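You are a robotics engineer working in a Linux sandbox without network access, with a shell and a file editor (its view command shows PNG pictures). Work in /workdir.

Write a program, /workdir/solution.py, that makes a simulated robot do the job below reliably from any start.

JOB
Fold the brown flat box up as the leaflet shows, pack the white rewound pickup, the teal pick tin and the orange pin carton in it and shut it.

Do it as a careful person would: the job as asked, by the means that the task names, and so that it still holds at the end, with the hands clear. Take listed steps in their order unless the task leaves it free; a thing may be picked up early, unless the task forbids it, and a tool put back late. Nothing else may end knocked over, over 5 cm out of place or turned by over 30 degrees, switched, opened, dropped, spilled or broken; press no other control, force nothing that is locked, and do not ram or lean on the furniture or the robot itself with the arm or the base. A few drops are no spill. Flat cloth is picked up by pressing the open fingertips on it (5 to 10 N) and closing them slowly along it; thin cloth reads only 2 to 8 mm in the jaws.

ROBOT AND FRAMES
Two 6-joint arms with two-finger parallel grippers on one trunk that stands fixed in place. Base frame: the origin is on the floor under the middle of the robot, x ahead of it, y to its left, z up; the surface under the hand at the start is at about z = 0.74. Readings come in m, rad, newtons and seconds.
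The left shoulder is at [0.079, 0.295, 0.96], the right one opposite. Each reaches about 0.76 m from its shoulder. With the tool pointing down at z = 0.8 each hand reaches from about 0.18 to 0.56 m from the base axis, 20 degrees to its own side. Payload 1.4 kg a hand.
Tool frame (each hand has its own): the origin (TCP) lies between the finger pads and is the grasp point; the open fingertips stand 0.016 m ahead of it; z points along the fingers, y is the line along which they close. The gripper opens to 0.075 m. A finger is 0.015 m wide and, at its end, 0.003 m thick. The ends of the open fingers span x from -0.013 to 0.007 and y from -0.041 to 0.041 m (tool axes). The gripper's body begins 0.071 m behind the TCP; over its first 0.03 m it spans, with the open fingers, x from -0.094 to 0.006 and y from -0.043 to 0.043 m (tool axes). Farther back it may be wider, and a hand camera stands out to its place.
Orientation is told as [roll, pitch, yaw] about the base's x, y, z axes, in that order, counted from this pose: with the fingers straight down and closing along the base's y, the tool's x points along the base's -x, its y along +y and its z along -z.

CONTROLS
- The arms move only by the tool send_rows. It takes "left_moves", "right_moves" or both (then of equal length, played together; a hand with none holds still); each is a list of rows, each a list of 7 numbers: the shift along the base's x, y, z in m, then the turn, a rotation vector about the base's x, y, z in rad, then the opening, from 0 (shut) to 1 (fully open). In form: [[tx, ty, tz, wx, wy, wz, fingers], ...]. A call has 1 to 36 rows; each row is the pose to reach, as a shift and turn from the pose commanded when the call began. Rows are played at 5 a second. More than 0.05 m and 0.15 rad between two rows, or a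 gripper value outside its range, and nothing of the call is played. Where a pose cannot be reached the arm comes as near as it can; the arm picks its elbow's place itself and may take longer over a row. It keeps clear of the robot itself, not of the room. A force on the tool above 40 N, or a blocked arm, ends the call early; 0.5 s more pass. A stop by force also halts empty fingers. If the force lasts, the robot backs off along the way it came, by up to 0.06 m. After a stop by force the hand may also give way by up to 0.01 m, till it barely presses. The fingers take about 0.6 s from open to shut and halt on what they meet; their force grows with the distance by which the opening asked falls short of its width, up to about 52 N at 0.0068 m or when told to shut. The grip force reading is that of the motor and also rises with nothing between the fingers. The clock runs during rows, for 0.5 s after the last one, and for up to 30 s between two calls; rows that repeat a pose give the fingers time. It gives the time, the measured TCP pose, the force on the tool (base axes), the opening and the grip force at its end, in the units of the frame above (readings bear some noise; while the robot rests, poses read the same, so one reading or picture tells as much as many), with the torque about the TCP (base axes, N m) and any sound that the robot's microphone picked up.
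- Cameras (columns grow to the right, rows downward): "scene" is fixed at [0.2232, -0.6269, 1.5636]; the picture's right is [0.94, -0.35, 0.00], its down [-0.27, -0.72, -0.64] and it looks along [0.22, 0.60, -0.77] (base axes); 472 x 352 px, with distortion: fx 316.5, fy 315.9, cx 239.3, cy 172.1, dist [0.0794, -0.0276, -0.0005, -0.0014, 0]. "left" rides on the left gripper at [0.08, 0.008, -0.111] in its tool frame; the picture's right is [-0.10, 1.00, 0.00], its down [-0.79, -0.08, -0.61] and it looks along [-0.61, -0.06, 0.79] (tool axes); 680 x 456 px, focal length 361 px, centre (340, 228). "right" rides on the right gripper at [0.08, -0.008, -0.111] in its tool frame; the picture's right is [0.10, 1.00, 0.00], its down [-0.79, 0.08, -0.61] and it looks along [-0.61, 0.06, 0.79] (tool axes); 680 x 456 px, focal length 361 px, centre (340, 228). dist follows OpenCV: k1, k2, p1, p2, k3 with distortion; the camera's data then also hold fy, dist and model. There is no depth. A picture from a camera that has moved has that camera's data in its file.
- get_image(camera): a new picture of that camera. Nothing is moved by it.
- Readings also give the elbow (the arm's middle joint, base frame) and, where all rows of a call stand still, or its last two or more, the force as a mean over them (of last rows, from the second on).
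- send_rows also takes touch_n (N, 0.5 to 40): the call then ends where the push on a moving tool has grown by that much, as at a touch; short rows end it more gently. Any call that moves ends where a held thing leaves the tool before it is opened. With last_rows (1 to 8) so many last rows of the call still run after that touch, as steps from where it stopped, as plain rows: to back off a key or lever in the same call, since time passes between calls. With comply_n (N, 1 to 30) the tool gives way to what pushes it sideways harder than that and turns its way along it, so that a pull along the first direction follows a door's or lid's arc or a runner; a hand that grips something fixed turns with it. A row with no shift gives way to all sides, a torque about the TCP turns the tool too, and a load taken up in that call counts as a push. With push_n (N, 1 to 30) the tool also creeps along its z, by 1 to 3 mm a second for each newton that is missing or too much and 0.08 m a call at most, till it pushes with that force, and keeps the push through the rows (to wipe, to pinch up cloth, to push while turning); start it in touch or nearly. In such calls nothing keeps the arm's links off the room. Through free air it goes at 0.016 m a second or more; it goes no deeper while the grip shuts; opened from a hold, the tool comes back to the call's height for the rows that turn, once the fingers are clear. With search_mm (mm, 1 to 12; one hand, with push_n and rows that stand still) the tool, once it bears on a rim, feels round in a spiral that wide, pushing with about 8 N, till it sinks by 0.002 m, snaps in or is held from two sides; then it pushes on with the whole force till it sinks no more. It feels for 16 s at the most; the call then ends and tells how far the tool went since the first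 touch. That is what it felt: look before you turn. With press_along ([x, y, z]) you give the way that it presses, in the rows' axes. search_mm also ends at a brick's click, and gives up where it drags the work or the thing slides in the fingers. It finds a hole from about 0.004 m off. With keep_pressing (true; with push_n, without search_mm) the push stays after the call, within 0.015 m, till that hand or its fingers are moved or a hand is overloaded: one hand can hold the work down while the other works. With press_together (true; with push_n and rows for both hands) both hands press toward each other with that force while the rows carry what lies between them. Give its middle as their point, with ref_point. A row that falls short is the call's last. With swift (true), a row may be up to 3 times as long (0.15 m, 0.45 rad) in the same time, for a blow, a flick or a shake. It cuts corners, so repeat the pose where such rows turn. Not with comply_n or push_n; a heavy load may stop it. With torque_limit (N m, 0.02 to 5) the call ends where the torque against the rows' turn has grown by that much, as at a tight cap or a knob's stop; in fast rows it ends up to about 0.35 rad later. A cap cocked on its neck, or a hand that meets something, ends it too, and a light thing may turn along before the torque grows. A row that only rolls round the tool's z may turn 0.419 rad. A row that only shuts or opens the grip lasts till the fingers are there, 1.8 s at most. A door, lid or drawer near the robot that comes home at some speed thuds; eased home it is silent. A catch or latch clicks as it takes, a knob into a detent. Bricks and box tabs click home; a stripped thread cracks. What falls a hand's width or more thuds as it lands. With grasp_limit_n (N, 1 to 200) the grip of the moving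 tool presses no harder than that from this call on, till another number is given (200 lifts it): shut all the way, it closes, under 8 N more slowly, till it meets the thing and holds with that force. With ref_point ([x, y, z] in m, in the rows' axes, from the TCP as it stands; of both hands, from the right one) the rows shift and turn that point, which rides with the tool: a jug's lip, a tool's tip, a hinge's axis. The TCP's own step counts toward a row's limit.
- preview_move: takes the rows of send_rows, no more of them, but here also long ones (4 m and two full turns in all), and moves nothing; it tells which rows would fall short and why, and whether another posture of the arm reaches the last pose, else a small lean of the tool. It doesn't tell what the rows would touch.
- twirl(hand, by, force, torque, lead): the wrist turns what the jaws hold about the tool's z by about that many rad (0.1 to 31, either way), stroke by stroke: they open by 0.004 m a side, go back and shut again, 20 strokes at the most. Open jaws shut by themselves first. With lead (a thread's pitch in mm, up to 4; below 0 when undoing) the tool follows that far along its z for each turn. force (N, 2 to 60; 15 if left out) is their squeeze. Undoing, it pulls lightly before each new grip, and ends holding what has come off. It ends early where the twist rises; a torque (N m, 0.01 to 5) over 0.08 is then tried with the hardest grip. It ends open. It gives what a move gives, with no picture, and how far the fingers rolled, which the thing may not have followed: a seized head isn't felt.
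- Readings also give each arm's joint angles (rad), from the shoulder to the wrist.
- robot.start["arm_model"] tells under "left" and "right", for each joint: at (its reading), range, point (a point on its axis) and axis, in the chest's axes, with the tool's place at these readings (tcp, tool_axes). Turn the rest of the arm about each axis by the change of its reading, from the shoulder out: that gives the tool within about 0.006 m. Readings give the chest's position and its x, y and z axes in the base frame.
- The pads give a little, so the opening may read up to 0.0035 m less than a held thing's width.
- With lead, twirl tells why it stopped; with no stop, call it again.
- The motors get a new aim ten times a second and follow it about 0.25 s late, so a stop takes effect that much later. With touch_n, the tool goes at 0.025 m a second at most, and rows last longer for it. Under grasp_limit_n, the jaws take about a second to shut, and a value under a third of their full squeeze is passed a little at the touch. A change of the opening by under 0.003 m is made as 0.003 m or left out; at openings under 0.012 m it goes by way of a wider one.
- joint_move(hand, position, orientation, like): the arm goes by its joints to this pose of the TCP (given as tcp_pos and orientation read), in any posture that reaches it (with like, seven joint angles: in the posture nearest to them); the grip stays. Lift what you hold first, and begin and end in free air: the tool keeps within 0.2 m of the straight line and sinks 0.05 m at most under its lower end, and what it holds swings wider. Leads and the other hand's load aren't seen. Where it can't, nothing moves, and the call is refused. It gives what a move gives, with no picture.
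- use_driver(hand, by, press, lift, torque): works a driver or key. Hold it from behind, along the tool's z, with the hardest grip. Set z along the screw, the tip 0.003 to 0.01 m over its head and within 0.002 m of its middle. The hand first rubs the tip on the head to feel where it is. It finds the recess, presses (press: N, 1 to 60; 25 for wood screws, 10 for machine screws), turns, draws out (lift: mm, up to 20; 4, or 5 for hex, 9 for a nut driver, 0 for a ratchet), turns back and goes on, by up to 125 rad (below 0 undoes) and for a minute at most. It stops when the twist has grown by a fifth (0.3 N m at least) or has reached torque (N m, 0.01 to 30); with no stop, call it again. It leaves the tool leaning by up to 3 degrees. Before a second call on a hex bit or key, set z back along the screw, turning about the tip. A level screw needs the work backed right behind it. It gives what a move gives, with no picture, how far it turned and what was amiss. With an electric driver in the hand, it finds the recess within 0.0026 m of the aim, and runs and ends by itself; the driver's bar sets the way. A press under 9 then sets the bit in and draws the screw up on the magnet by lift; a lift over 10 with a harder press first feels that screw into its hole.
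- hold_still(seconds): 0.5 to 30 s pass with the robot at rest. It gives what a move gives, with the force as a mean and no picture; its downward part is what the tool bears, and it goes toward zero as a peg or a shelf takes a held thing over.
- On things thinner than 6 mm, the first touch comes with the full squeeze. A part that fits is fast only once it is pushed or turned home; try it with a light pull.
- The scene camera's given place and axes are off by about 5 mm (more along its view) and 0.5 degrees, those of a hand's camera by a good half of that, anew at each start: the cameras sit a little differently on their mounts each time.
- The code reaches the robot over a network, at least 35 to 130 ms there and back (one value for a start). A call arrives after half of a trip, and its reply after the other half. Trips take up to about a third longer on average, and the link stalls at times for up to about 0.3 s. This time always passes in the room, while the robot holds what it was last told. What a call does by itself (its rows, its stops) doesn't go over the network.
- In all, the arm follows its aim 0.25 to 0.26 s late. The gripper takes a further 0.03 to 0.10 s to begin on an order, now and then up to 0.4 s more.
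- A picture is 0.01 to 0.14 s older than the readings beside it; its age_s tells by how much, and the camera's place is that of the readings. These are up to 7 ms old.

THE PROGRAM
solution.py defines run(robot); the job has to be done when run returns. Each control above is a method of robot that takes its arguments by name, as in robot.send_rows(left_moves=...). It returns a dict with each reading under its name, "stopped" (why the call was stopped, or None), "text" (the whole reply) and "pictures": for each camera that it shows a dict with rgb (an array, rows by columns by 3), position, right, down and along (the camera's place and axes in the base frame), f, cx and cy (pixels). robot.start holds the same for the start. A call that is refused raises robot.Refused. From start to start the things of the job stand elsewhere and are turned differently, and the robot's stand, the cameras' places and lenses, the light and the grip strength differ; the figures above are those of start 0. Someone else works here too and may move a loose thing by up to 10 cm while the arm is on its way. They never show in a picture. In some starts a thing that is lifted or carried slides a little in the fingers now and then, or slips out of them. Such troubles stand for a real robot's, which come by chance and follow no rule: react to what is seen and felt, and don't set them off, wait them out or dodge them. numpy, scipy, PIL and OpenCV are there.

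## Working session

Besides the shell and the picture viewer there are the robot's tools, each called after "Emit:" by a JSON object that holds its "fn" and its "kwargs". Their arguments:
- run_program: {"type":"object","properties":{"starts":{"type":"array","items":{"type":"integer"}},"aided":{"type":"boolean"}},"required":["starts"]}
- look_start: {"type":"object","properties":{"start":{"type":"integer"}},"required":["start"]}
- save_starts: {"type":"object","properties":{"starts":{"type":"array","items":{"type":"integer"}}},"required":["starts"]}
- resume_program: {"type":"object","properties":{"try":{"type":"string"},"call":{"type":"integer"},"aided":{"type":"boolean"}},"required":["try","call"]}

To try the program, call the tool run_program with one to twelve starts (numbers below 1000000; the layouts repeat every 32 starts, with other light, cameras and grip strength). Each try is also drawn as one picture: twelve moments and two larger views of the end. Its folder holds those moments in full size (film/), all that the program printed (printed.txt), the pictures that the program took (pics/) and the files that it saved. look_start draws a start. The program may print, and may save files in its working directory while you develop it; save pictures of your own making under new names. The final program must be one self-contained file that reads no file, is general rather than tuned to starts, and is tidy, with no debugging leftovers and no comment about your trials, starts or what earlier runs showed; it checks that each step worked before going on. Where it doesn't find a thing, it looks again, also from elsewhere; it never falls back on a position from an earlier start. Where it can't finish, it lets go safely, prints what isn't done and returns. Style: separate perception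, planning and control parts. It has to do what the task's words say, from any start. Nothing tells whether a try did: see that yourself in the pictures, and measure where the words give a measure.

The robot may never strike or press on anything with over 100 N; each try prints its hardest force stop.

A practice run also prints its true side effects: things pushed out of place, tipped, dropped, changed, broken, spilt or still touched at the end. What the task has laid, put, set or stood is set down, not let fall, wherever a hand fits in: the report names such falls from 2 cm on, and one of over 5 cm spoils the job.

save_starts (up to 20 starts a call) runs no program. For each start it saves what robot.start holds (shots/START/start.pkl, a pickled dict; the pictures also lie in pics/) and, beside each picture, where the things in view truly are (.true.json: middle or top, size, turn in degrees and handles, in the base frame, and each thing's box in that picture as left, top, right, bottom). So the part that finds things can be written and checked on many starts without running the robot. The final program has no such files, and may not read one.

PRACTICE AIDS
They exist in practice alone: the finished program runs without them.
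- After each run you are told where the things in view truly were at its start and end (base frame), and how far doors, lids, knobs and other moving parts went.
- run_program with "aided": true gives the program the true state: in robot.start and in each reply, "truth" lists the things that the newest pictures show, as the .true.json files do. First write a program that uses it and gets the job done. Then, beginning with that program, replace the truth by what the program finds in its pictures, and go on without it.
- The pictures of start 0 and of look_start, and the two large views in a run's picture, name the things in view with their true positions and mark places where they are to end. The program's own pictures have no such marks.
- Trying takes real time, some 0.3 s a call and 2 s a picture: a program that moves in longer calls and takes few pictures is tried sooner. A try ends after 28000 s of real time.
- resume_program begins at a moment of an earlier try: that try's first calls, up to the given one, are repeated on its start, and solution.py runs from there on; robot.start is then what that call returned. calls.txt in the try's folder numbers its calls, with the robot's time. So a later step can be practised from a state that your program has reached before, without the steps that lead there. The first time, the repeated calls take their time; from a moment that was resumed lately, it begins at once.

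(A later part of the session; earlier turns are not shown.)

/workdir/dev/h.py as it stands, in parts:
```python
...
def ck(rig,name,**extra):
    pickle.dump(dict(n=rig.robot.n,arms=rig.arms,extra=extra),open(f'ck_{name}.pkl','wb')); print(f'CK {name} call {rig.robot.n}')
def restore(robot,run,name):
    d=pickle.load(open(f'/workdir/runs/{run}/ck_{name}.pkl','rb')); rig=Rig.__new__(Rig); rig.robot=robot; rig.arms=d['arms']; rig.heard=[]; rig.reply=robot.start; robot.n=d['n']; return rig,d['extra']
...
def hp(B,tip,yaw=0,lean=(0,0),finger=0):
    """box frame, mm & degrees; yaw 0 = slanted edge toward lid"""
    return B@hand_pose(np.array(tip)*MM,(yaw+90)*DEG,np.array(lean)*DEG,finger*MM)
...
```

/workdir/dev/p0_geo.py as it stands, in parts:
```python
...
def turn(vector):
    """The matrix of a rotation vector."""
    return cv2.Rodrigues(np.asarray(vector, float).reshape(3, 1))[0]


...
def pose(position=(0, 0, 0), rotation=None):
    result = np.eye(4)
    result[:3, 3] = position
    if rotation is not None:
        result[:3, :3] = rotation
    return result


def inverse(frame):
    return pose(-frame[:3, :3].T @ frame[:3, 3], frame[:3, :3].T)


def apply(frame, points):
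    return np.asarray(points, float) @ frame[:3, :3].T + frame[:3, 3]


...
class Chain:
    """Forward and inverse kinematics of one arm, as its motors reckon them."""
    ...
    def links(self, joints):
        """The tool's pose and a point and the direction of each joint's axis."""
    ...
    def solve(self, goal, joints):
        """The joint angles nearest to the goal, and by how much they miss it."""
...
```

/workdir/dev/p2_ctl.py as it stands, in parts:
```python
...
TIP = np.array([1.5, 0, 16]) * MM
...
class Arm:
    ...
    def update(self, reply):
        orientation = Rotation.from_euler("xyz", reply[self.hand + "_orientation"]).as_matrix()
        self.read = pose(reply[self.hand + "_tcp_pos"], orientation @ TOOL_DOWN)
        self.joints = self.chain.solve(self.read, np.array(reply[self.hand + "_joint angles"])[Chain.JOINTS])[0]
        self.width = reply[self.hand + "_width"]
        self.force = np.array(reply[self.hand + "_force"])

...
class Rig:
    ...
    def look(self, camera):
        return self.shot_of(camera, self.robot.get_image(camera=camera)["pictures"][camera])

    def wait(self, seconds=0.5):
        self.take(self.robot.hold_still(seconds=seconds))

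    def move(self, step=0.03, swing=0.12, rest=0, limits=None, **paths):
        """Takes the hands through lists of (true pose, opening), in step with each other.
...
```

View /tmp/m.png

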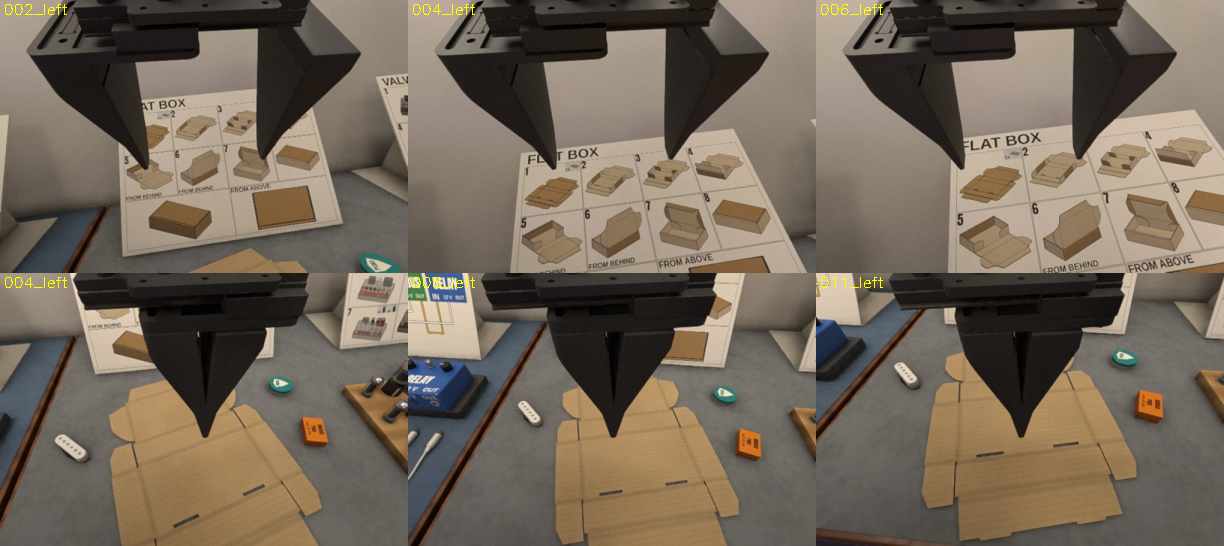

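```bash
cd /workdir; python - <<'E'
import cv2
im=cv2.imread('runs/004_start0/pics/006_left.png')[::-1,::-1]
c=im[200:456,170:680]
cv2.imwrite('/tmp/l.png',cv2.resize(c,None,fx=2.6,fy=2.6,interpolation=cv2.INTER_CUBIC))
E
cat > solution.py <<'E'
import sys; sys.path.insert(0,'/workdir/dev')
from h import *
@main
def run(robot):
    rig,e=restore(robot,'008_start23','held'); B=e['B']; L=rig.arms['left']
    def Hd(dx=0): return (hp(B,(30+dx,0,-16),0,(20,0)),0)
    rig.move(right=[Hd()]); rig.look('left')
    def ang(n='left side'): return robot.truth[n]['now']
    def tip(f=0): return (apply(inverse(B)@L.tool,TIP+f*MM*Y)*1000)[[0,2]].round(1).tolist()
    def F(): return (L.force@B[:3,:3])[[0,2]].round()
    def P(x,z,lean=12): return (hp(B,(x,0,z),0,(-lean,0)),0)
    depth=50
    rig.move(left=[P(-147,40),P(-147,6),P(-147,-4)],step=.02); zc=tip()[1]
    rig.move(left=[P(-147,zc),P(-141+depth,zc)],right=[Hd(),Hd(-depth*.4)],step=.005)
    rig.move(left=[P(-141+depth,zc+36)],step=.004); print('lift',tip(),ang())
    if ang()<20: return
    rig.move(left=[P(-155,34),P(-150,3,20)],right=[Hd(),Hd()],step=.015); print('rest',ang()); ck(rig,'lifted',B=B)
    def W(a,r=30): return P(-96.5-r*np.cos(a*DEG)-3.5*np.sin(a*DEG),max(3,r*np.sin(a*DEG)-3.5*np.cos(a*DEG)),20 if a<60 else 10)
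    for a,hold in [(75,0),(100,0),(100,0),(100,15),(120,0),(135,0),(150,0),(165,0),(180,0)]:
        rig.move(left=[W(b) for b in range(10,a+1,5)],step=.01); s=f'{a}: tip{tip()} F{F()} at {ang()}'
        if hold: rig.wait(hold); s+=f' held {ang()}'
        rig.move(left=[W(b) for b in range(a-10,9,-10)],step=.02); s+=f' rest {ang()}'
        if a in (75,135): rig.wait(15); s+=f' later {ang()}'
        print(s)
    rig.look('left')
E
```

```text
(no output)
```

View /tmp/l.png

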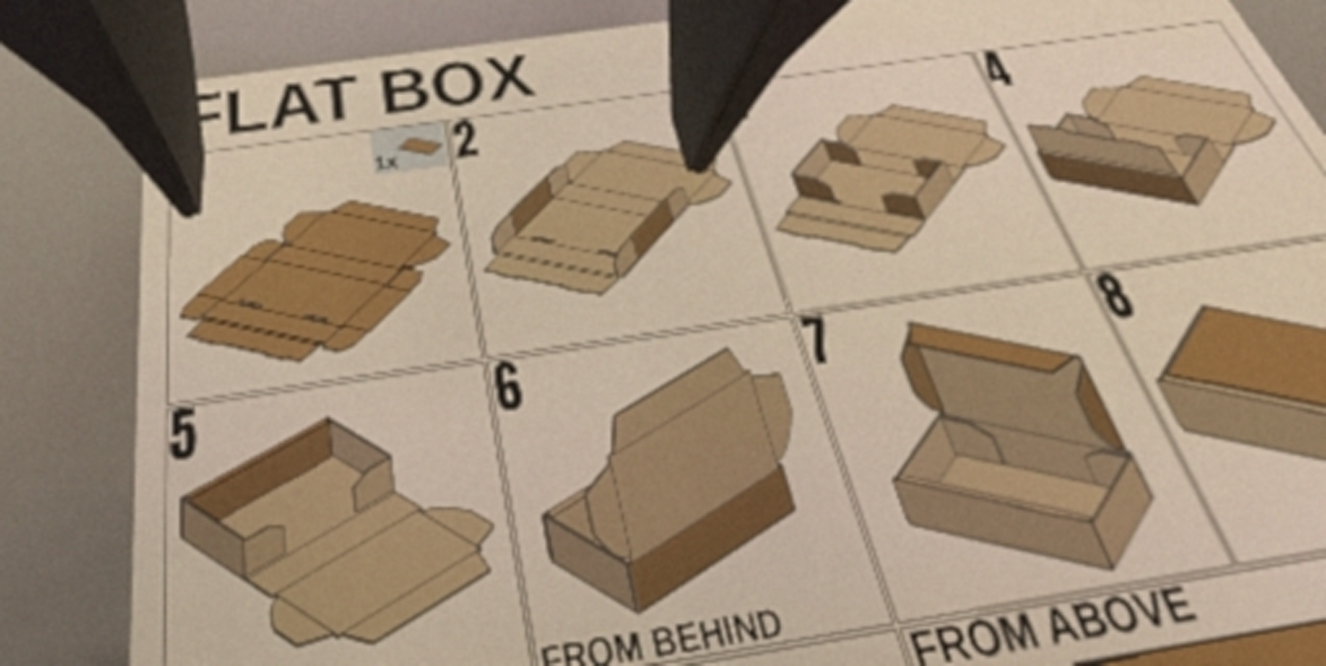

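Emit:
{"fn": "resume_program", "kwargs": {"try": "008_start23", "call": 21, "aided": true}}

```text
start 23: the program ran to its end; ended at 47 s after 5 calls; force stops 0; side effects: flat box is still touched; picture: runs/014_start23/film.png
truly, at the start (base frame, m): brown flat box middle [0.388, -0.02, 0.741], turned -92.0 degrees; white rewound pickup middle [0.276, 0.185, 0.749], turned 19.0 degrees; brown flat box inside top [0.39, -0.02, 0.743], turned -92.0 degrees; teal pick tin middle [0.32, -0.238, 0.748], turned 25.0 degrees; orange pin carton middle [0.537, -0.254, 0.748], turned -43.0 degrees; brown flat box left front ear middle [0.311, 0.1, 0.741], turned to -0.0 degrees (shut 90.0, open 0.0); brown flat box inner wall middle [0.261, -0.016, 0.741], turned to -0.0 degrees (shut 90.0, open 0.0); brown flat box wall top middle [0.285, -0.017, 0.741], turned to -0.0 degrees (shut 90.0, open 0.0); brown flat box front wall middle [0.31, -0.018, 0.741], turned to -0.0 degrees (shut 90.0, open 0.0); brown flat box left side middle [0.392, 0.098, 0.741], turned to 0.0 degrees (shut 90.0, open 0.0); brown flat box right front ear middle [0.304, -0.136, 0.741], turned to -0.0 degrees (shut 90.0, open 0.0); brown flat box right side middle [0.384, -0.138, 0.741], turned to 0.0 degrees (shut 90.0, open 0.0); brown flat box left back ear middle [0.469, 0.095, 0.741], turned to 0.0 degrees (shut 90.0, open 0.0); brown flat box back wall middle [0.466, -0.023, 0.741], turned to -0.0 degrees (shut 90.0, open 0.0); brown flat box right back ear middle [0.462, -0.14, 0.741], turned to 0.0 degrees (shut 90.0, open 0.0); small valve middle [0.358, -0.379, 0.778], turned -90.0 degrees
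truly, at the end (base frame, m): brown flat box middle [0.388, -0.02, 0.741], turned -92.0 degrees; white rewound pickup middle [0.276, 0.185, 0.749], turned 19.0 degrees; brown flat box inside top [0.39, -0.02, 0.743], turned -92.0 degrees; orange pin carton middle [0.537, -0.254, 0.748], turned -43.0 degrees; brown flat box left side middle [0.392, 0.098, 0.746], turned to 11.0 degrees (shut 90.0, open 0.0); brown flat box back wall middle [0.466, -0.022, 0.741], turned to 0.1 degrees (shut 90.0, open 0.0); brown flat box right side middle [0.384, -0.138, 0.741], turned to 0.1 degrees (shut 90.0, open 0.0); brown flat box front wall middle [0.31, -0.017, 0.742], turned to 0.0 degrees (shut 90.0, open 0.0); brown flat box left back ear middle [0.469, 0.095, 0.746], turned to 0.3 degrees (shut 90.0, open 0.0); brown flat box left front ear middle [0.311, 0.1, 0.746], turned to 0.1 degrees (shut 90.0, open 0.0); brown flat box right back ear middle [0.462, -0.14, 0.741], turned to 0.1 degrees (shut 90.0, open 0.0); brown flat box wall top middle [0.285, -0.017, 0.742], turned to -0.0 degrees (shut 90.0, open 0.0); brown flat box right front ear middle [0.304, -0.135, 0.742], turned to 0.0 degrees (shut 90.0, open 0.0); brown flat box inner wall middle [0.26, -0.016, 0.742], turned to -0.0 degrees (shut 90.0, open 0.0); brown flat box lid middle [0.539, -0.024, 0.742], turned to -0.0 degrees (shut 90.0, open 0.0); brown flat box left lid wing middle [0.545, 0.083, 0.742], turned to -0.0 degrees (shut 90.0, open 0.0)
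truly, parts that move: brown flat box left front ear turns from 90 (shut) to 0 (open) degrees: -0 at the start, -0 to 0.1 on the way, 0.1 at the end; brown flat box inner wall turns from 90 (shut) to 0 (open) degrees: -0 at the start, -0 to -0 on the way, -0 at the end; brown flat box wall top turns from 90 (shut) to 0 (open) degrees: -0 at the start, -0 to -0 on the way, -0 at the end; brown flat box front wall turns from 90 (shut) to 0 (open) degrees: -0 at the start, -0 to -0 on the way, 0 at the end; brown flat box left side turns from 90 (shut) to 0 (open) degrees: 0 at the start, 0 to 11 on the way, 11 at the end; brown flat box right front ear turns from 90 (shut) to 0 (open) degrees: -0 at the start, -0 to -0 on the way, 0 at the end; brown flat box right side turns from 90 (shut) to 0 (open) degrees: 0 at the start, 0 to 0.1 on the way, 0.1 at the end; brown flat box left back ear turns from 90 (shut) to 0 (open) degrees: 0 at the start, 0 to 0.3 on the way, 0.3 at the end
lift [-95.0, 33.8] 11.0
```

```bash
cd /workdir; sed -i 's/zc+36)\]/zc+30)]/; s/if ang()<20: return/if ang()<7: return/; s/left=\[P(-155,34),P(-150,3,20)\]/left=[P(-155,30),P(-152,1,20)]/; s/max(3,r/max(1,r/' solution.py
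```

```text
(no output)
```

Emit:
{"fn": "resume_program", "kwargs": {"try": "008_start23", "call": 21, "aided": true}}

```text
start 23: the program ran to its end; ended at 176 s after 28 calls; force stops 0; side effects: flat box is still touched; flat box left side is still touched; picture: runs/015_start23/film.png
truly, at the start (base frame, m): brown flat box middle [0.388, -0.02, 0.741], turned -92.0 degrees; white rewound pickup middle [0.276, 0.185, 0.749], turned 19.0 degrees; brown flat box inside top [0.39, -0.02, 0.743], turned -92.0 degrees; teal pick tin middle [0.32, -0.238, 0.748], turned 25.0 degrees; orange pin carton middle [0.537, -0.254, 0.748], turned -43.0 degrees; brown flat box left front ear middle [0.311, 0.1, 0.741], turned to -0.0 degrees (shut 90.0, open 0.0); brown flat box inner wall middle [0.261, -0.016, 0.741], turned to -0.0 degrees (shut 90.0, open 0.0); brown flat box wall top middle [0.285, -0.017, 0.741], turned to -0.0 degrees (shut 90.0, open 0.0); brown flat box front wall middle [0.31, -0.018, 0.741], turned to -0.0 degrees (shut 90.0, open 0.0); brown flat box left side middle [0.392, 0.098, 0.741], turned to 0.0 degrees (shut 90.0, open 0.0); brown flat box right front ear middle [0.304, -0.136, 0.741], turned to -0.0 degrees (shut 90.0, open 0.0); brown flat box right side middle [0.384, -0.138, 0.741], turned to 0.0 degrees (shut 90.0, open 0.0); brown flat box left back ear middle [0.469, 0.095, 0.741], turned to 0.0 degrees (shut 90.0, open 0.0); brown flat box back wall middle [0.466, -0.023, 0.741], turned to -0.0 degrees (shut 90.0, open 0.0); brown flat box right back ear middle [0.462, -0.14, 0.741], turned to 0.0 degrees (shut 90.0, open 0.0); small valve middle [0.358, -0.379, 0.778], turned -90.0 degrees
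truly, at the end (base frame, m): brown flat box middle [0.387, -0.019, 0.741], turned -91.0 degrees; white rewound pickup middle [0.276, 0.185, 0.749], turned 19.0 degrees; brown flat box inside top [0.388, -0.019, 0.743], turned -91.0 degrees; teal pick tin middle [0.32, -0.238, 0.748], turned 25.0 degrees; orange pin carton middle [0.537, -0.254, 0.748], turned -43.0 degrees; brown flat box left side middle [0.39, 0.099, 0.743], turned to 4.0 degrees (shut 90.0, open 0.0); brown flat box left back ear middle [0.467, 0.097, 0.743], turned to 0.4 degrees (shut 90.0, open 0.0); brown flat box back wall middle [0.465, -0.021, 0.741], turned to 0.2 degrees (shut 90.0, open 0.0); brown flat box right side middle [0.384, -0.137, 0.742], turned to 0.2 degrees (shut 90.0, open 0.0); brown flat box left front ear middle [0.309, 0.101, 0.743], turned to 0.0 degrees (shut 90.0, open 0.0); brown flat box front wall middle [0.308, -0.017, 0.742], turned to 0.0 degrees (shut 90.0, open 0.0); brown flat box right back ear middle [0.461, -0.138, 0.742], turned to 0.2 degrees (shut 90.0, open 0.0); brown flat box right front ear middle [0.304, -0.135, 0.742], turned to -0.0 degrees (shut 90.0, open 0.0); brown flat box inner wall middle [0.259, -0.016, 0.742], turned to -0.0 degrees (shut 90.0, open 0.0); brown flat box lid middle [0.538, -0.022, 0.742], turned to -0.1 degrees (shut 90.0, open 0.0); brown flat box left lid wing middle [0.543, 0.085, 0.742], turned to -0.0 degrees (shut 90.0, open 0.0)
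truly, parts that move: brown flat box left front ear turns from 90 (shut) to 0 (open) degrees: -0 at the start, -0 to 0.1 on the way, 0 at the end; brown flat box inner wall turns from 90 (shut) to 0 (open) degrees: -0 at the start, -0 to -0 on the way, -0 at the end; brown flat box wall top turns from 90 (shut) to 0 (open) degrees: -0 at the start, -0 to -0 on the way, -0 at the end; brown flat box front wall turns from 90 (shut) to 0 (open) degrees: -0 at the start, -0 to -0 on the way, 0 at the end; brown flat box left side turns from 90 (shut) to 0 (open) degrees: 0 at the start, -0.1 to 50.6 on the way, 4 at the end; brown flat box right front ear turns from 90 (shut) to 0 (open) degrees: -0 at the start, -0 to -0 on the way, -0 at the end; brown flat box right side turns from 90 (shut) to 0 (open) degrees: 0 at the start, 0 to 0.2 on the way, 0.2 at the end; brown flat box left back ear turns from 90 (shut) to 0 (open) degrees: 0 at the start, 0 to 0.4 on the way, 0.4 at the end
lift [-131.0, 20.6] 29.9
rest 9.1
CK lifted call 27
75: tip[-129.7, 25.2] F[-8.  2.] at 40.1 rest 8.3 later 7.9
100: tip[-125.1, 29.4] F[-11.   6.] at 48.2 rest 2.9
100: tip[-124.7, 29.5] F[-13.   7.] at 48.6 rest 3.0
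100: tip[-123.8, 30.5] F[-11.   8.] at 50.6 held 50.6 rest 3.4
120: tip[-124.4, 28.6] F[-16.  12.] at 47.5 rest 3.6
135: tip[-127.5, 23.9] F[-18.  11.] at 40.0 rest 7.5 later 6.9
150: tip[-131.0, 17.7] F[-20.   9.] at 29.5 rest 3.6
165: tip[-133.4, 10.6] F[-20.   7.] at 18.8 rest 7.7
180: tip[-135.3, 2.0] F[-22.   6.] at 7.1 rest 4.0
```

```bash
cd /workdir; cat > solution.py <<'E'
import sys; sys.path.insert(0,'/workdir/dev')
from h import *
@main
def run(robot):
    rig,e=restore(robot,'015_start23','lifted'); B=e['B']; L=rig.arms['left']
    def ang(n='left side'): return robot.truth[n]['now']
    def tip(f=0): return (apply(inverse(B)@L.tool,TIP+f*MM*Y)*1000)[[0,2]].round(1).tolist()
    def F(): return (L.force@B[:3,:3])[[0,2]].round()
    def P(x,z,lean=12): return (hp(B,(x,0,z),0,(-lean,0)),0)
    rig.move(left=[P(-152,10,20),P(-152,10,48),P(-150,0,48)],step=.01); print(tip(),F(),ang())
    for x,z in [(-138,0),(-130,1),(-122,4),(-116,10)]:
        rig.move(left=[P(x,z,48)],step=.005); print(tip(),F(),ang())
    if ang()<20: return
    ck(rig,'under',B=B)
    def W(a,r=30): return P(-96.5-r*np.cos(a*DEG)-3.5*np.sin(a*DEG),max(3,r*np.sin(a*DEG)-3.5*np.cos(a*DEG)),np.interp(a,[20,90],[48,10]))
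    for a,hold in [(75,0),(100,0),(100,0),(100,15),(120,0),(135,0),(150,0),(165,0),(180,0)]:
        rig.move(left=[W(b) for b in range(20,a+1,5)],step=.01); s=f'{a}: tip{tip()} F{F()} at {ang()}'
        if hold: rig.wait(hold); s+=f' held {ang()}'
        rig.move(left=[W(b) for b in range(a-10,19,-10)]+[W(20)],step=.02); s+=f' rest {ang()}'
        if a in (75,135): rig.wait(15); s+=f' later {ang()}'
        print(s)
    rig.look('left')
E
```

```text
(no output)
```

Emit:
{"fn": "resume_program", "kwargs": {"try": "015_start23", "call": 27, "aided": true}}

```text
start 23: the program ran to its end; ended at 55 s after 5 calls; force stops 0; side effects: flat box is still touched; flat box left side is still touched; picture: runs/016_start23/film.png
truly, at the start (base frame, m): brown flat box middle [0.388, -0.02, 0.741], turned -92.0 degrees; white rewound pickup middle [0.276, 0.185, 0.749], turned 19.0 degrees; brown flat box inside top [0.39, -0.02, 0.743], turned -92.0 degrees; teal pick tin middle [0.32, -0.238, 0.748], turned 25.0 degrees; orange pin carton middle [0.537, -0.254, 0.748], turned -43.0 degrees; brown flat box left front ear middle [0.311, 0.1, 0.741], turned to -0.0 degrees (shut 90.0, open 0.0); brown flat box inner wall middle [0.261, -0.016, 0.741], turned to -0.0 degrees (shut 90.0, open 0.0); brown flat box wall top middle [0.285, -0.017, 0.741], turned to -0.0 degrees (shut 90.0, open 0.0); brown flat box front wall middle [0.31, -0.018, 0.741], turned to -0.0 degrees (shut 90.0, open 0.0); brown flat box left side middle [0.392, 0.098, 0.741], turned to 0.0 degrees (shut 90.0, open 0.0); brown flat box right front ear middle [0.304, -0.136, 0.741], turned to -0.0 degrees (shut 90.0, open 0.0); brown flat box right side middle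 [0.384, -0.138, 0.741], turned to 0.0 degrees (shut 90.0, open 0.0); brown flat box left back ear middle [0.469, 0.095, 0.741], turned to 0.0 degrees (shut 90.0, open 0.0); brown flat box back wall middle [0.466, -0.023, 0.741], turned to -0.0 degrees (shut 90.0, open 0.0); brown flat box right back ear middle [0.462, -0.14, 0.741], turned to 0.0 degrees (shut 90.0, open 0.0); small valve middle [0.358, -0.379, 0.778], turned -90.0 degrees
truly, at the end (base frame, m): brown flat box middle [0.388, -0.02, 0.741], turned -92.0 degrees; white rewound pickup middle [0.276, 0.185, 0.749], turned 19.0 degrees; brown flat box inside top [0.39, -0.02, 0.743], turned -92.0 degrees; teal pick tin middle [0.32, -0.238, 0.748], turned 25.0 degrees; orange pin carton middle [0.537, -0.254, 0.748], turned -43.0 degrees; brown flat box left side middle [0.391, 0.098, 0.745], turned to 9.2 degrees (shut 90.0, open 0.0); brown flat box left back ear middle [0.469, 0.096, 0.745], turned to 0.4 degrees (shut 90.0, open 0.0); brown flat box back wall middle [0.466, -0.022, 0.741], turned to 0.1 degrees (shut 90.0, open 0.0); brown flat box right side middle [0.384, -0.138, 0.741], turned to 0.1 degrees (shut 90.0, open 0.0); brown flat box left front ear middle [0.311, 0.101, 0.745], turned to 0.1 degrees (shut 90.0, open 0.0); brown flat box front wall middle [0.31, -0.017, 0.742], turned to 0.0 degrees (shut 90.0, open 0.0); brown flat box right back ear middle [0.462, -0.14, 0.742], turned to 0.1 degrees (shut 90.0, open 0.0); brown flat box wall top middle [0.285, -0.016, 0.742], turned to -0.0 degrees (shut 90.0, open 0.0); brown flat box right front ear middle [0.304, -0.135, 0.742], turned to 0.0 degrees (shut 90.0, open 0.0); brown flat box inner wall middle [0.26, -0.016, 0.742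], turned to -0.0 degrees (shut 90.0, open 0.0); brown flat box lid middle [0.539, -0.024, 0.742], turned to -0.0 degrees (shut 90.0, open 0.0)
truly, parts that move: brown flat box left front ear turns from 90 (shut) to 0 (open) degrees: -0 at the start, -0 to 0.1 on the way, 0.1 at the end; brown flat box inner wall turns from 90 (shut) to 0 (open) degrees: -0 at the start, -0 to -0 on the way, -0 at the end; brown flat box wall top turns from 90 (shut) to 0 (open) degrees: -0 at the start, -0 to -0 on the way, -0 at the end; brown flat box front wall turns from 90 (shut) to 0 (open) degrees: -0 at the start, -0 to -0 on the way, 0 at the end; brown flat box left side turns from 90 (shut) to 0 (open) degrees: 0 at the start, -0.1 to 29.9 on the way, 9.2 at the end; brown flat box right front ear turns from 90 (shut) to 0 (open) degrees: -0 at the start, -0 to -0 on the way, 0 at the end; brown flat box right side turns from 90 (shut) to 0 (open) degrees: 0 at the start, 0 to 0.1 on the way, 0.1 at the end; brown flat box left back ear turns from 90 (shut) to 0 (open) degrees: 0 at the start, 0 to 0.4 on the way, 0.4 at the end
[-151.0, 0.6] [-0.  1.] 9.1
[-139.5, 0.2] [-1.  0.] 9.1
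[-136.6, -1.5] [-10.   3.] 9.1
[-135.2, -1.5] [-16.   7.] 9.1
[-134.5, -1.1] [-17.   4.] 9.2
```

```bash
cd /workdir; cat > solution.py <<'E'
import sys; sys.path.insert(0,'/workdir/dev')
from h import *
@main
def run(robot):
    rig,e=restore(robot,'015_start23','lifted'); B=e['B']; L=rig.arms['left']
    def ang(n='left side'): return robot.truth[n]['now']
    def tip(f=0): return (apply(inverse(B)@L.tool,TIP+f*MM*Y)*1000)[[0,2]].round(1).tolist()
    def F(): return (L.force@B[:3,:3])[[0,2]].round()
    def P(x,z,lean=12): return (hp(B,(x,0,z),0,(-lean,0)),0)
    rig.move(left=[P(-152,10,20),P(-152,10,42),P(-150,0,42)],step=.01); print(tip(),F(),ang())
    for x,z in [(-128,0),(-124,8),(-120,15),(-114,20),(-108,24)]:
        rig.move(left=[P(x,z,42)],step=.005); print(tip(),F(),ang())
    if ang()<20: return
    ck(rig,'under',B=B)
    def W(a,r=27): return P(-96.5-r*np.cos(a*DEG)-3.5*np.sin(a*DEG),max(3,r*np.sin(a*DEG)-3.5*np.cos(a*DEG)),np.interp(a,[60,100],[42,15]))
    for a,hold in [(75,0),(100,0),(100,0),(100,15),(120,0),(135,0),(150,0),(165,0),(180,0)]:
        rig.move(left=[W(b) for b in range(60,a+1,5)],step=.01); s=f'{a}: tip{tip()} F{F()} at {ang()}'
        if hold: rig.wait(hold); s+=f' held {ang()}'
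        rig.move(left=[W(b) for b in range(a-10,19,-10)]+[W(15)],step=.02); s+=f' rest {ang()}'
        if a in (75,135): rig.wait(15); s+=f' later {ang()}'
        print(s)
    rig.look('left')
E
```

```text
(no output)
```

Emit:
{"fn": "resume_program", "kwargs": {"try": "015_start23", "call": 27, "aided": true}}

```text
start 23: the program ran to its end; ended at 56 s after 6 calls; force stops 0; side effects: flat box is still touched; flat box left side is still touched; picture: runs/017_start23/film.png
truly, at the start (base frame, m): brown flat box middle [0.388, -0.02, 0.741], turned -92.0 degrees; white rewound pickup middle [0.276, 0.185, 0.749], turned 19.0 degrees; brown flat box inside top [0.39, -0.02, 0.743], turned -92.0 degrees; teal pick tin middle [0.32, -0.238, 0.748], turned 25.0 degrees; orange pin carton middle [0.537, -0.254, 0.748], turned -43.0 degrees; brown flat box left front ear middle [0.311, 0.1, 0.741], turned to -0.0 degrees (shut 90.0, open 0.0); brown flat box inner wall middle [0.261, -0.016, 0.741], turned to -0.0 degrees (shut 90.0, open 0.0); brown flat box wall top middle [0.285, -0.017, 0.741], turned to -0.0 degrees (shut 90.0, open 0.0); brown flat box front wall middle [0.31, -0.018, 0.741], turned to -0.0 degrees (shut 90.0, open 0.0); brown flat box left side middle [0.392, 0.098, 0.741], turned to 0.0 degrees (shut 90.0, open 0.0); brown flat box right front ear middle [0.304, -0.136, 0.741], turned to -0.0 degrees (shut 90.0, open 0.0); brown flat box right side middle [0.384, -0.138, 0.741], turned to 0.0 degrees (shut 90.0, open 0.0); brown flat box left back ear middle [0.469, 0.095, 0.741], turned to 0.0 degrees (shut 90.0, open 0.0); brown flat box back wall middle [0.466, -0.023, 0.741], turned to -0.0 degrees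 (shut 90.0, open 0.0); brown flat box right back ear middle [0.462, -0.14, 0.741], turned to 0.0 degrees (shut 90.0, open 0.0); small valve middle [0.358, -0.379, 0.778], turned -90.0 degrees
truly, at the end (base frame, m): brown flat box middle [0.388, -0.02, 0.741], turned -92.0 degrees; white rewound pickup middle [0.276, 0.185, 0.749], turned 19.0 degrees; brown flat box inside top [0.39, -0.02, 0.743], turned -92.0 degrees; teal pick tin middle [0.32, -0.238, 0.748], turned 25.0 degrees; orange pin carton middle [0.537, -0.254, 0.748], turned -43.0 degrees; brown flat box left side middle [0.391, 0.098, 0.746], turned to 11.8 degrees (shut 90.0, open 0.0); brown flat box left back ear middle [0.469, 0.095, 0.746], turned to 0.4 degrees (shut 90.0, open 0.0); brown flat box back wall middle [0.466, -0.022, 0.741], turned to 0.1 degrees (shut 90.0, open 0.0); brown flat box right side middle [0.384, -0.138, 0.741], turned to 0.1 degrees (shut 90.0, open 0.0); brown flat box left front ear middle [0.311, 0.1, 0.746], turned to 0.1 degrees (shut 90.0, open 0.0); brown flat box front wall middle [0.31, -0.017, 0.742], turned to 0.0 degrees (shut 90.0, open 0.0); brown flat box right back ear middle [0.462, -0.14, 0.742], turned to 0.1 degrees (shut 90.0, open 0.0); brown flat box right front ear middle [0.304, -0.135, 0.742], turned to 0.0 degrees (shut 90.0, open 0.0); brown flat box inner wall middle [0.26, -0.016, 0.742], turned to -0.0 degrees (shut 90.0, open 0.0); brown flat box lid middle [0.539, -0.024, 0.742], turned to -0.0 degrees (shut 90.0, open 0.0); brown flat box left lid wing middle [0.545, 0.083, 0.742], turned to -0.0 degrees (shut 90.0, open 0.0)
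truly, parts that move: brown flat box left front ear turns from 90 (shut) to 0 (open) degrees: -0 at the start, -0 to 0.1 on the way, 0.1 at the end; brown flat box inner wall turns from 90 (shut) to 0 (open) degrees: -0 at the start, -0 to -0 on the way, -0 at the end; brown flat box wall top turns from 90 (shut) to 0 (open) degrees: -0 at the start, -0 to -0 on the way, -0 at the end; brown flat box front wall turns from 90 (shut) to 0 (open) degrees: -0 at the start, -0 to -0 on the way, 0 at the end; brown flat box left side turns from 90 (shut) to 0 (open) degrees: 0 at the start, 0 to 11.8 on the way, 11.8 at the end; brown flat box right front ear turns from 90 (shut) to 0 (open) degrees: -0 at the start, -0 to -0 on the way, 0 at the end; brown flat box right side turns from 90 (shut) to 0 (open) degrees: 0 at the start, 0 to 0.1 on the way, 0.1 at the end; brown flat box left back ear turns from 90 (shut) to 0 (open) degrees: 0 at the start, 0 to 0.4 on the way, 0.4 at the end
[-150.4, 1.3] [-1.  0.] 9.1
[-138.4, -1.9] [-13.   7.] 4.7
[-138.6, -1.1] [-11.   2.] 4.6
[-138.1, 3.1] [-11.  -0.] 9.6
[-137.0, 4.5] [-13.  -0.] 11.2
[-136.4, 5.1] [-15.   0.] 11.8
```

```bash
cd /workdir/dev; cat > stiff.py <<'E'
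from h import *
import glob
np.set_printoptions(precision=3,suppress=True,linewidth=200)
def load(run,ckr,ckn):
    d=pickle.load(open(f'/workdir/runs/{ckr}/ck_{ckn}.pkl','rb')); arms=d['arms']; out=[]
    for n,k,o in pickle.load(open(f'/workdir/runs/{run}/log.pkl','rb'))[1:]:
        if 'time' not in o or n=='get_image': continue
        for h,A in arms.items():
            A.update(o)
            mv=k.get(h+'_moves')
            if mv:
                r=np.array(mv[-1]); A.told=pose(A.told[:3,3]+r[:3],turn(r[3:6])@A.told[:3,:3])
            if o['stopped']: A.told=A.read; continue
            qc,miss=A.chain.solve(A.told,A.joints)
            tool,pts,ax=A.chain.links(A.joints)
            J=np.vstack([np.cross(ax,tool[:3,3]-pts).T,ax.T])
            tau=J.T@np.r_[A.force,o[h+'_wrist_torque']]
            out.append((h,bool(mv),qc-A.joints,tau))
    return out
D=[]
for run,a,b in [('013_start23','008_start23','held'),('015_start23','008_start23','held'),('016_start23','015_start23','lifted'),('017_start23','015_start23','lifted'),('011_start23','008_start23','held'),('010_start23','008_start23','held')]:
    try: D+=load(run,a,b)
    except Exception as e: print(run,e)
for h in HANDS:
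    dq=np.array([d[2] for d in D if d[0]==h]); tau=np.array([d[3] for d in D if d[0]==h]); print(h,len(dq))
    for j in range(6):
        A=np.c_[dq[:,j],np.ones(len(dq))]; c=np.linalg.lstsq(A,-tau[:,j],rcond=None)[0]; print(j,c,'res',np.std(A@c+tau[:,j]),'range dq',dq[:,j].min(),dq[:,j].max())
import matplotlib
E
python stiff.py 2>&1 | grep -v -i "traceback\|matplotlib\|File"; python - <<'E'
import sys; sys.path.insert(0,'/workdir/dev')
from h import *
s=pickle.load(open('/workdir/shots/23/start.pkl','rb'))
c=Chain(s,'left'); np.set_printoptions(precision=3,suppress=True)
t,p,a=c.links(c.home); print(t); print(np.c_[p,a]); print(c.limits)
E
```

```text
left 128
0 [301.268   0.253] res 0.6441340963957648 range dq -0.0051357699312983285 0.02442206359121879
1 [199.645  -0.017] res 0.7367959000342014 range dq -0.008931665534117061 0.019173307693700403
2 [48.84 -0.31] res 0.8163701864273979 range dq -0.009293693566865713 0.010695148102849217
3 [16.816 -0.002] res 0.5140136105835389 range dq -0.13375880516246363 0.007219289379009508
4 [13.29   0.033] res 0.16284469318225886 range dq -0.25539362513956254 0.009316640695211875
5 [10.539  0.025] res 0.0669579297595985 range dq -0.01049358357476321 0.07680838684983615
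right 128
0 [271.726   0.963] res 0.3395753037424309 range dq 0.004698612960567727 0.0201618026230308
1 [197.118   4.695] res 0.47764289278113387 range dq 0.02073968834876272 0.035358480724719366
2 [14.858  3.953] res 0.3901193649457563 range dq -0.0004497644542185153 0.014203818030720239
3 [17.26   0.085] res 0.16058162534465723 range dq -0.11169033143520274 -0.02923638929065564
4 [14.04   0.067] res 0.10499175547319636 range dq -0.035188111953093015 0.07188310597083625
5 [12.925 -0.003] res 0.037119240069320575 range dq -0.011219941628130503 0.02526470259024205
[[-1.     0.003 -0.     0.269]
 [ 0.003  1.    -0.007  0.05 ]
 [-0.    -0.007 -1.     0.952]
 [ 0.     0.     0.     1.   ]]
[[ 0.06   0.3    0.919  0.     0.    -1.   ]
 [ 0.074  0.286  0.96   0.702  0.712  0.   ]
 [ 0.133  0.228  1.211  0.702  0.712  0.   ]
 [ 0.313  0.051  1.192  0.702  0.712  0.   ]
 [ 0.341  0.023  1.118  0.712 -0.702  0.005]
 [ 0.313  0.05   1.083  0.     0.007  1.   ]]
[[-2.583  3.019]
 [-1.536  2.059]
 [ 0.035  3.054]
 [-1.536  1.536]
 [ 0.035  3.107]
 [-2.059  2.059]]
```

```bash
cd /workdir/dev; cat >> stiff.py <<'E'
E
sed -i '/import matplotlib/d' stiff.py; cat >> stiff.py <<'E'
L=[d for d in D if d[0]=='left']
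for d in L[:14]+L[40:64:2]+L[64:76]: print(d[2]*1000,'|',-d[3])
E
python stiff.py | tail -40
```

```text
4 [14.04   0.067] res 0.10499175547319636 range dq -0.035188111953093015 0.07188310597083625
5 [12.925 -0.003] res 0.037119240069320575 range dq -0.011219941628130503 0.02526470259024205
[-5.136  4.06  -0.384 -3.691 -0.321 -3.135] | [ 0.158  0.287  0.077 -0.11  -0.042  0.083]
[-1.177  3.194  3.932 -6.982 -1.61  -4.197] | [-0.002  0.455 -0.195 -0.404  0.051 -0.013]
[  16.192   12.247   -2.921  -87.496 -177.964   56.039] | [ 5.429  3.15  -0.321 -1.826 -2.205  0.636]
[  14.512   -4.156   -3.731  -67.107 -180.645   55.48 ] | [ 4.975 -1.443 -1.742 -0.793 -2.404  0.584]
[  12.409   -0.299   -4.278  -60.648 -161.209   50.106] | [ 3.975 -0.276 -0.99  -0.735 -2.073  0.54 ]
[ 3.078 -3.063 -3.352  2.939  0.689 -1.042] | [-0.013 -0.593 -0.191  0.182 -0.093 -0.003]
[-0.722 -0.188 -3.156  1.158 -1.79  -2.815] | [-0.14  -0.429  0.071  0.296 -0.043 -0.014]
[-0.582  5.277 -0.421 -5.169 -0.366 -4.729] | [-0.241  0.477  0.082 -0.167  0.175 -0.091]
[  19.171    9.057    0.509  -92.976 -177.941   49.914] | [ 6.028  2.882 -0.671 -2.008 -2.309  0.576]
[  14.452   -2.49    -3.034  -71.113 -182.461   48.42 ] | [ 4.913 -0.393 -1.053 -0.693 -2.309  0.507]
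[  11.243    0.865   -4.151  -58.488 -151.09    41.673] | [ 3.551  0.689  0.296 -0.101 -1.723  0.336]
[ 2.845 -5.017  0.421  1.174  0.664 -1.281] | [-0.191 -0.49  -0.286  0.021 -0.06  -0.007]
[ 1.499 -0.062 -3.572  1.827 -0.859 -2.675] | [ 0.375 -0.344  0.051  0.246 -0.256  0.057]
[ 3.913  3.905  2.452 -7.992 -0.787 -0.087] | [-0.205  0.872  0.477 -0.044  0.164 -0.091]
[  12.089   -1.776   -6.145  -55.92  -165.244   49.937] | [ 3.906 -0.209 -0.985 -0.75  -2.039  0.536]
[ 10.944  -1.127  -0.673 -37.352 -79.832  31.784] | [ 2.574 -0.243 -1.487 -1.172 -1.141  0.369]
[  4.424   5.608  -0.987 -28.217 -60.276  16.047] | [ 1.445  0.485 -0.217 -0.406 -0.592  0.127]
[  4.261  -3.542   9.987 -39.218 -62.264  16.005] | [ 2.022  0.679  0.256 -0.133 -0.824  0.153]
[  3.977   0.491   2.263 -30.138 -62.176  12.595] | [ 1.41   0.983 -0.027 -0.492 -0.484  0.146]
[   9.957    8.341   -0.071  -63.903 -111.877   36.278] | [ 3.778  2.161  0.489 -0.732 -1.51   0.424]
[  14.626    8.574    2.569  -89.223 -147.849   53.87 ] | [ 5.14   2.977 -0.538 -2.116 -2.061  0.669]
[  17.638    4.751    5.35  -110.748 -186.07    59.991] | [ 5.797  2.394 -1.636 -2.801 -2.454  0.739]
[  3.986   6.784  -6.552 -25.095 -63.005  16.932] | [ 1.281  0.332 -0.329 -0.449 -0.512  0.093]
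[  2.767   2.346   2.278 -37.15  -65.598  14.813] | [ 1.638  0.889  0.789  0.165 -0.657  0.027]
[  3.292   6.333  -4.944 -30.293 -63.807  12.061] | [ 1.788  1.015  0.321 -0.24  -0.648  0.115]
[  1.995   5.252  -2.587 -33.755 -65.148  10.821] | [ 1.535  0.379 -0.494 -0.601 -0.574  0.143]
[ 4.6    0.41   0.007 -3.23   0.468  0.988] | [ 0.63   0.335  0.635  0.3   -0.122  0.005]
[  9.375   2.791  -0.027 -17.656 -25.277   9.427] | [ 3.726  1.331  0.99   0.19  -0.651  0.154]
[ 17.232   4.128   2.025 -38.358 -52.003  23.572] | [ 5.7    2.227  0.821 -0.124 -0.887  0.368]
[ 19.802   1.873  -0.741 -40.313 -83.247  32.965] | [ 6.161  1.402  0.564 -0.12  -1.396  0.402]
[ 0.62   3.711  0.588 -6.106 -1.311 -0.724] | [ 0.383  0.265  0.377  0.119 -0.135 -0.007]
[ 16.607   3.606   2.705 -30.275 -27.464  20.505] | [ 4.798  2.542  1.204 -0.006 -0.761  0.247]
[ 10.844  -1.383   3.142 -27.328 -71.935  25.04 ] | [ 3.742  0.421 -0.161 -0.277 -1.104  0.32 ]
[ 12.802  -1.805   0.635 -26.557 -88.353  36.591] | [ 3.618 -0.238 -0.432 -0.176 -1.344  0.488]
[  14.224   -2.254   -0.391  -33.535 -116.292   45.104] | [ 4.268 -0.621 -1.099 -0.58  -1.624  0.529]
[  15.852   -0.024   -4.83   -37.127 -145.985   50.787] | [ 5.455  0.232  0.195  0.095 -2.077  0.626]
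[-5.136  4.06  -0.384 -3.691 -0.321 -3.135] | [ 0.143  0.321  0.137 -0.068 -0.039  0.079]
[ 0.985  5.321 -1.266 -1.528 -2.263 -8.133] | [-0.119  0.687  0.122 -0.272  0.137 -0.071]
```

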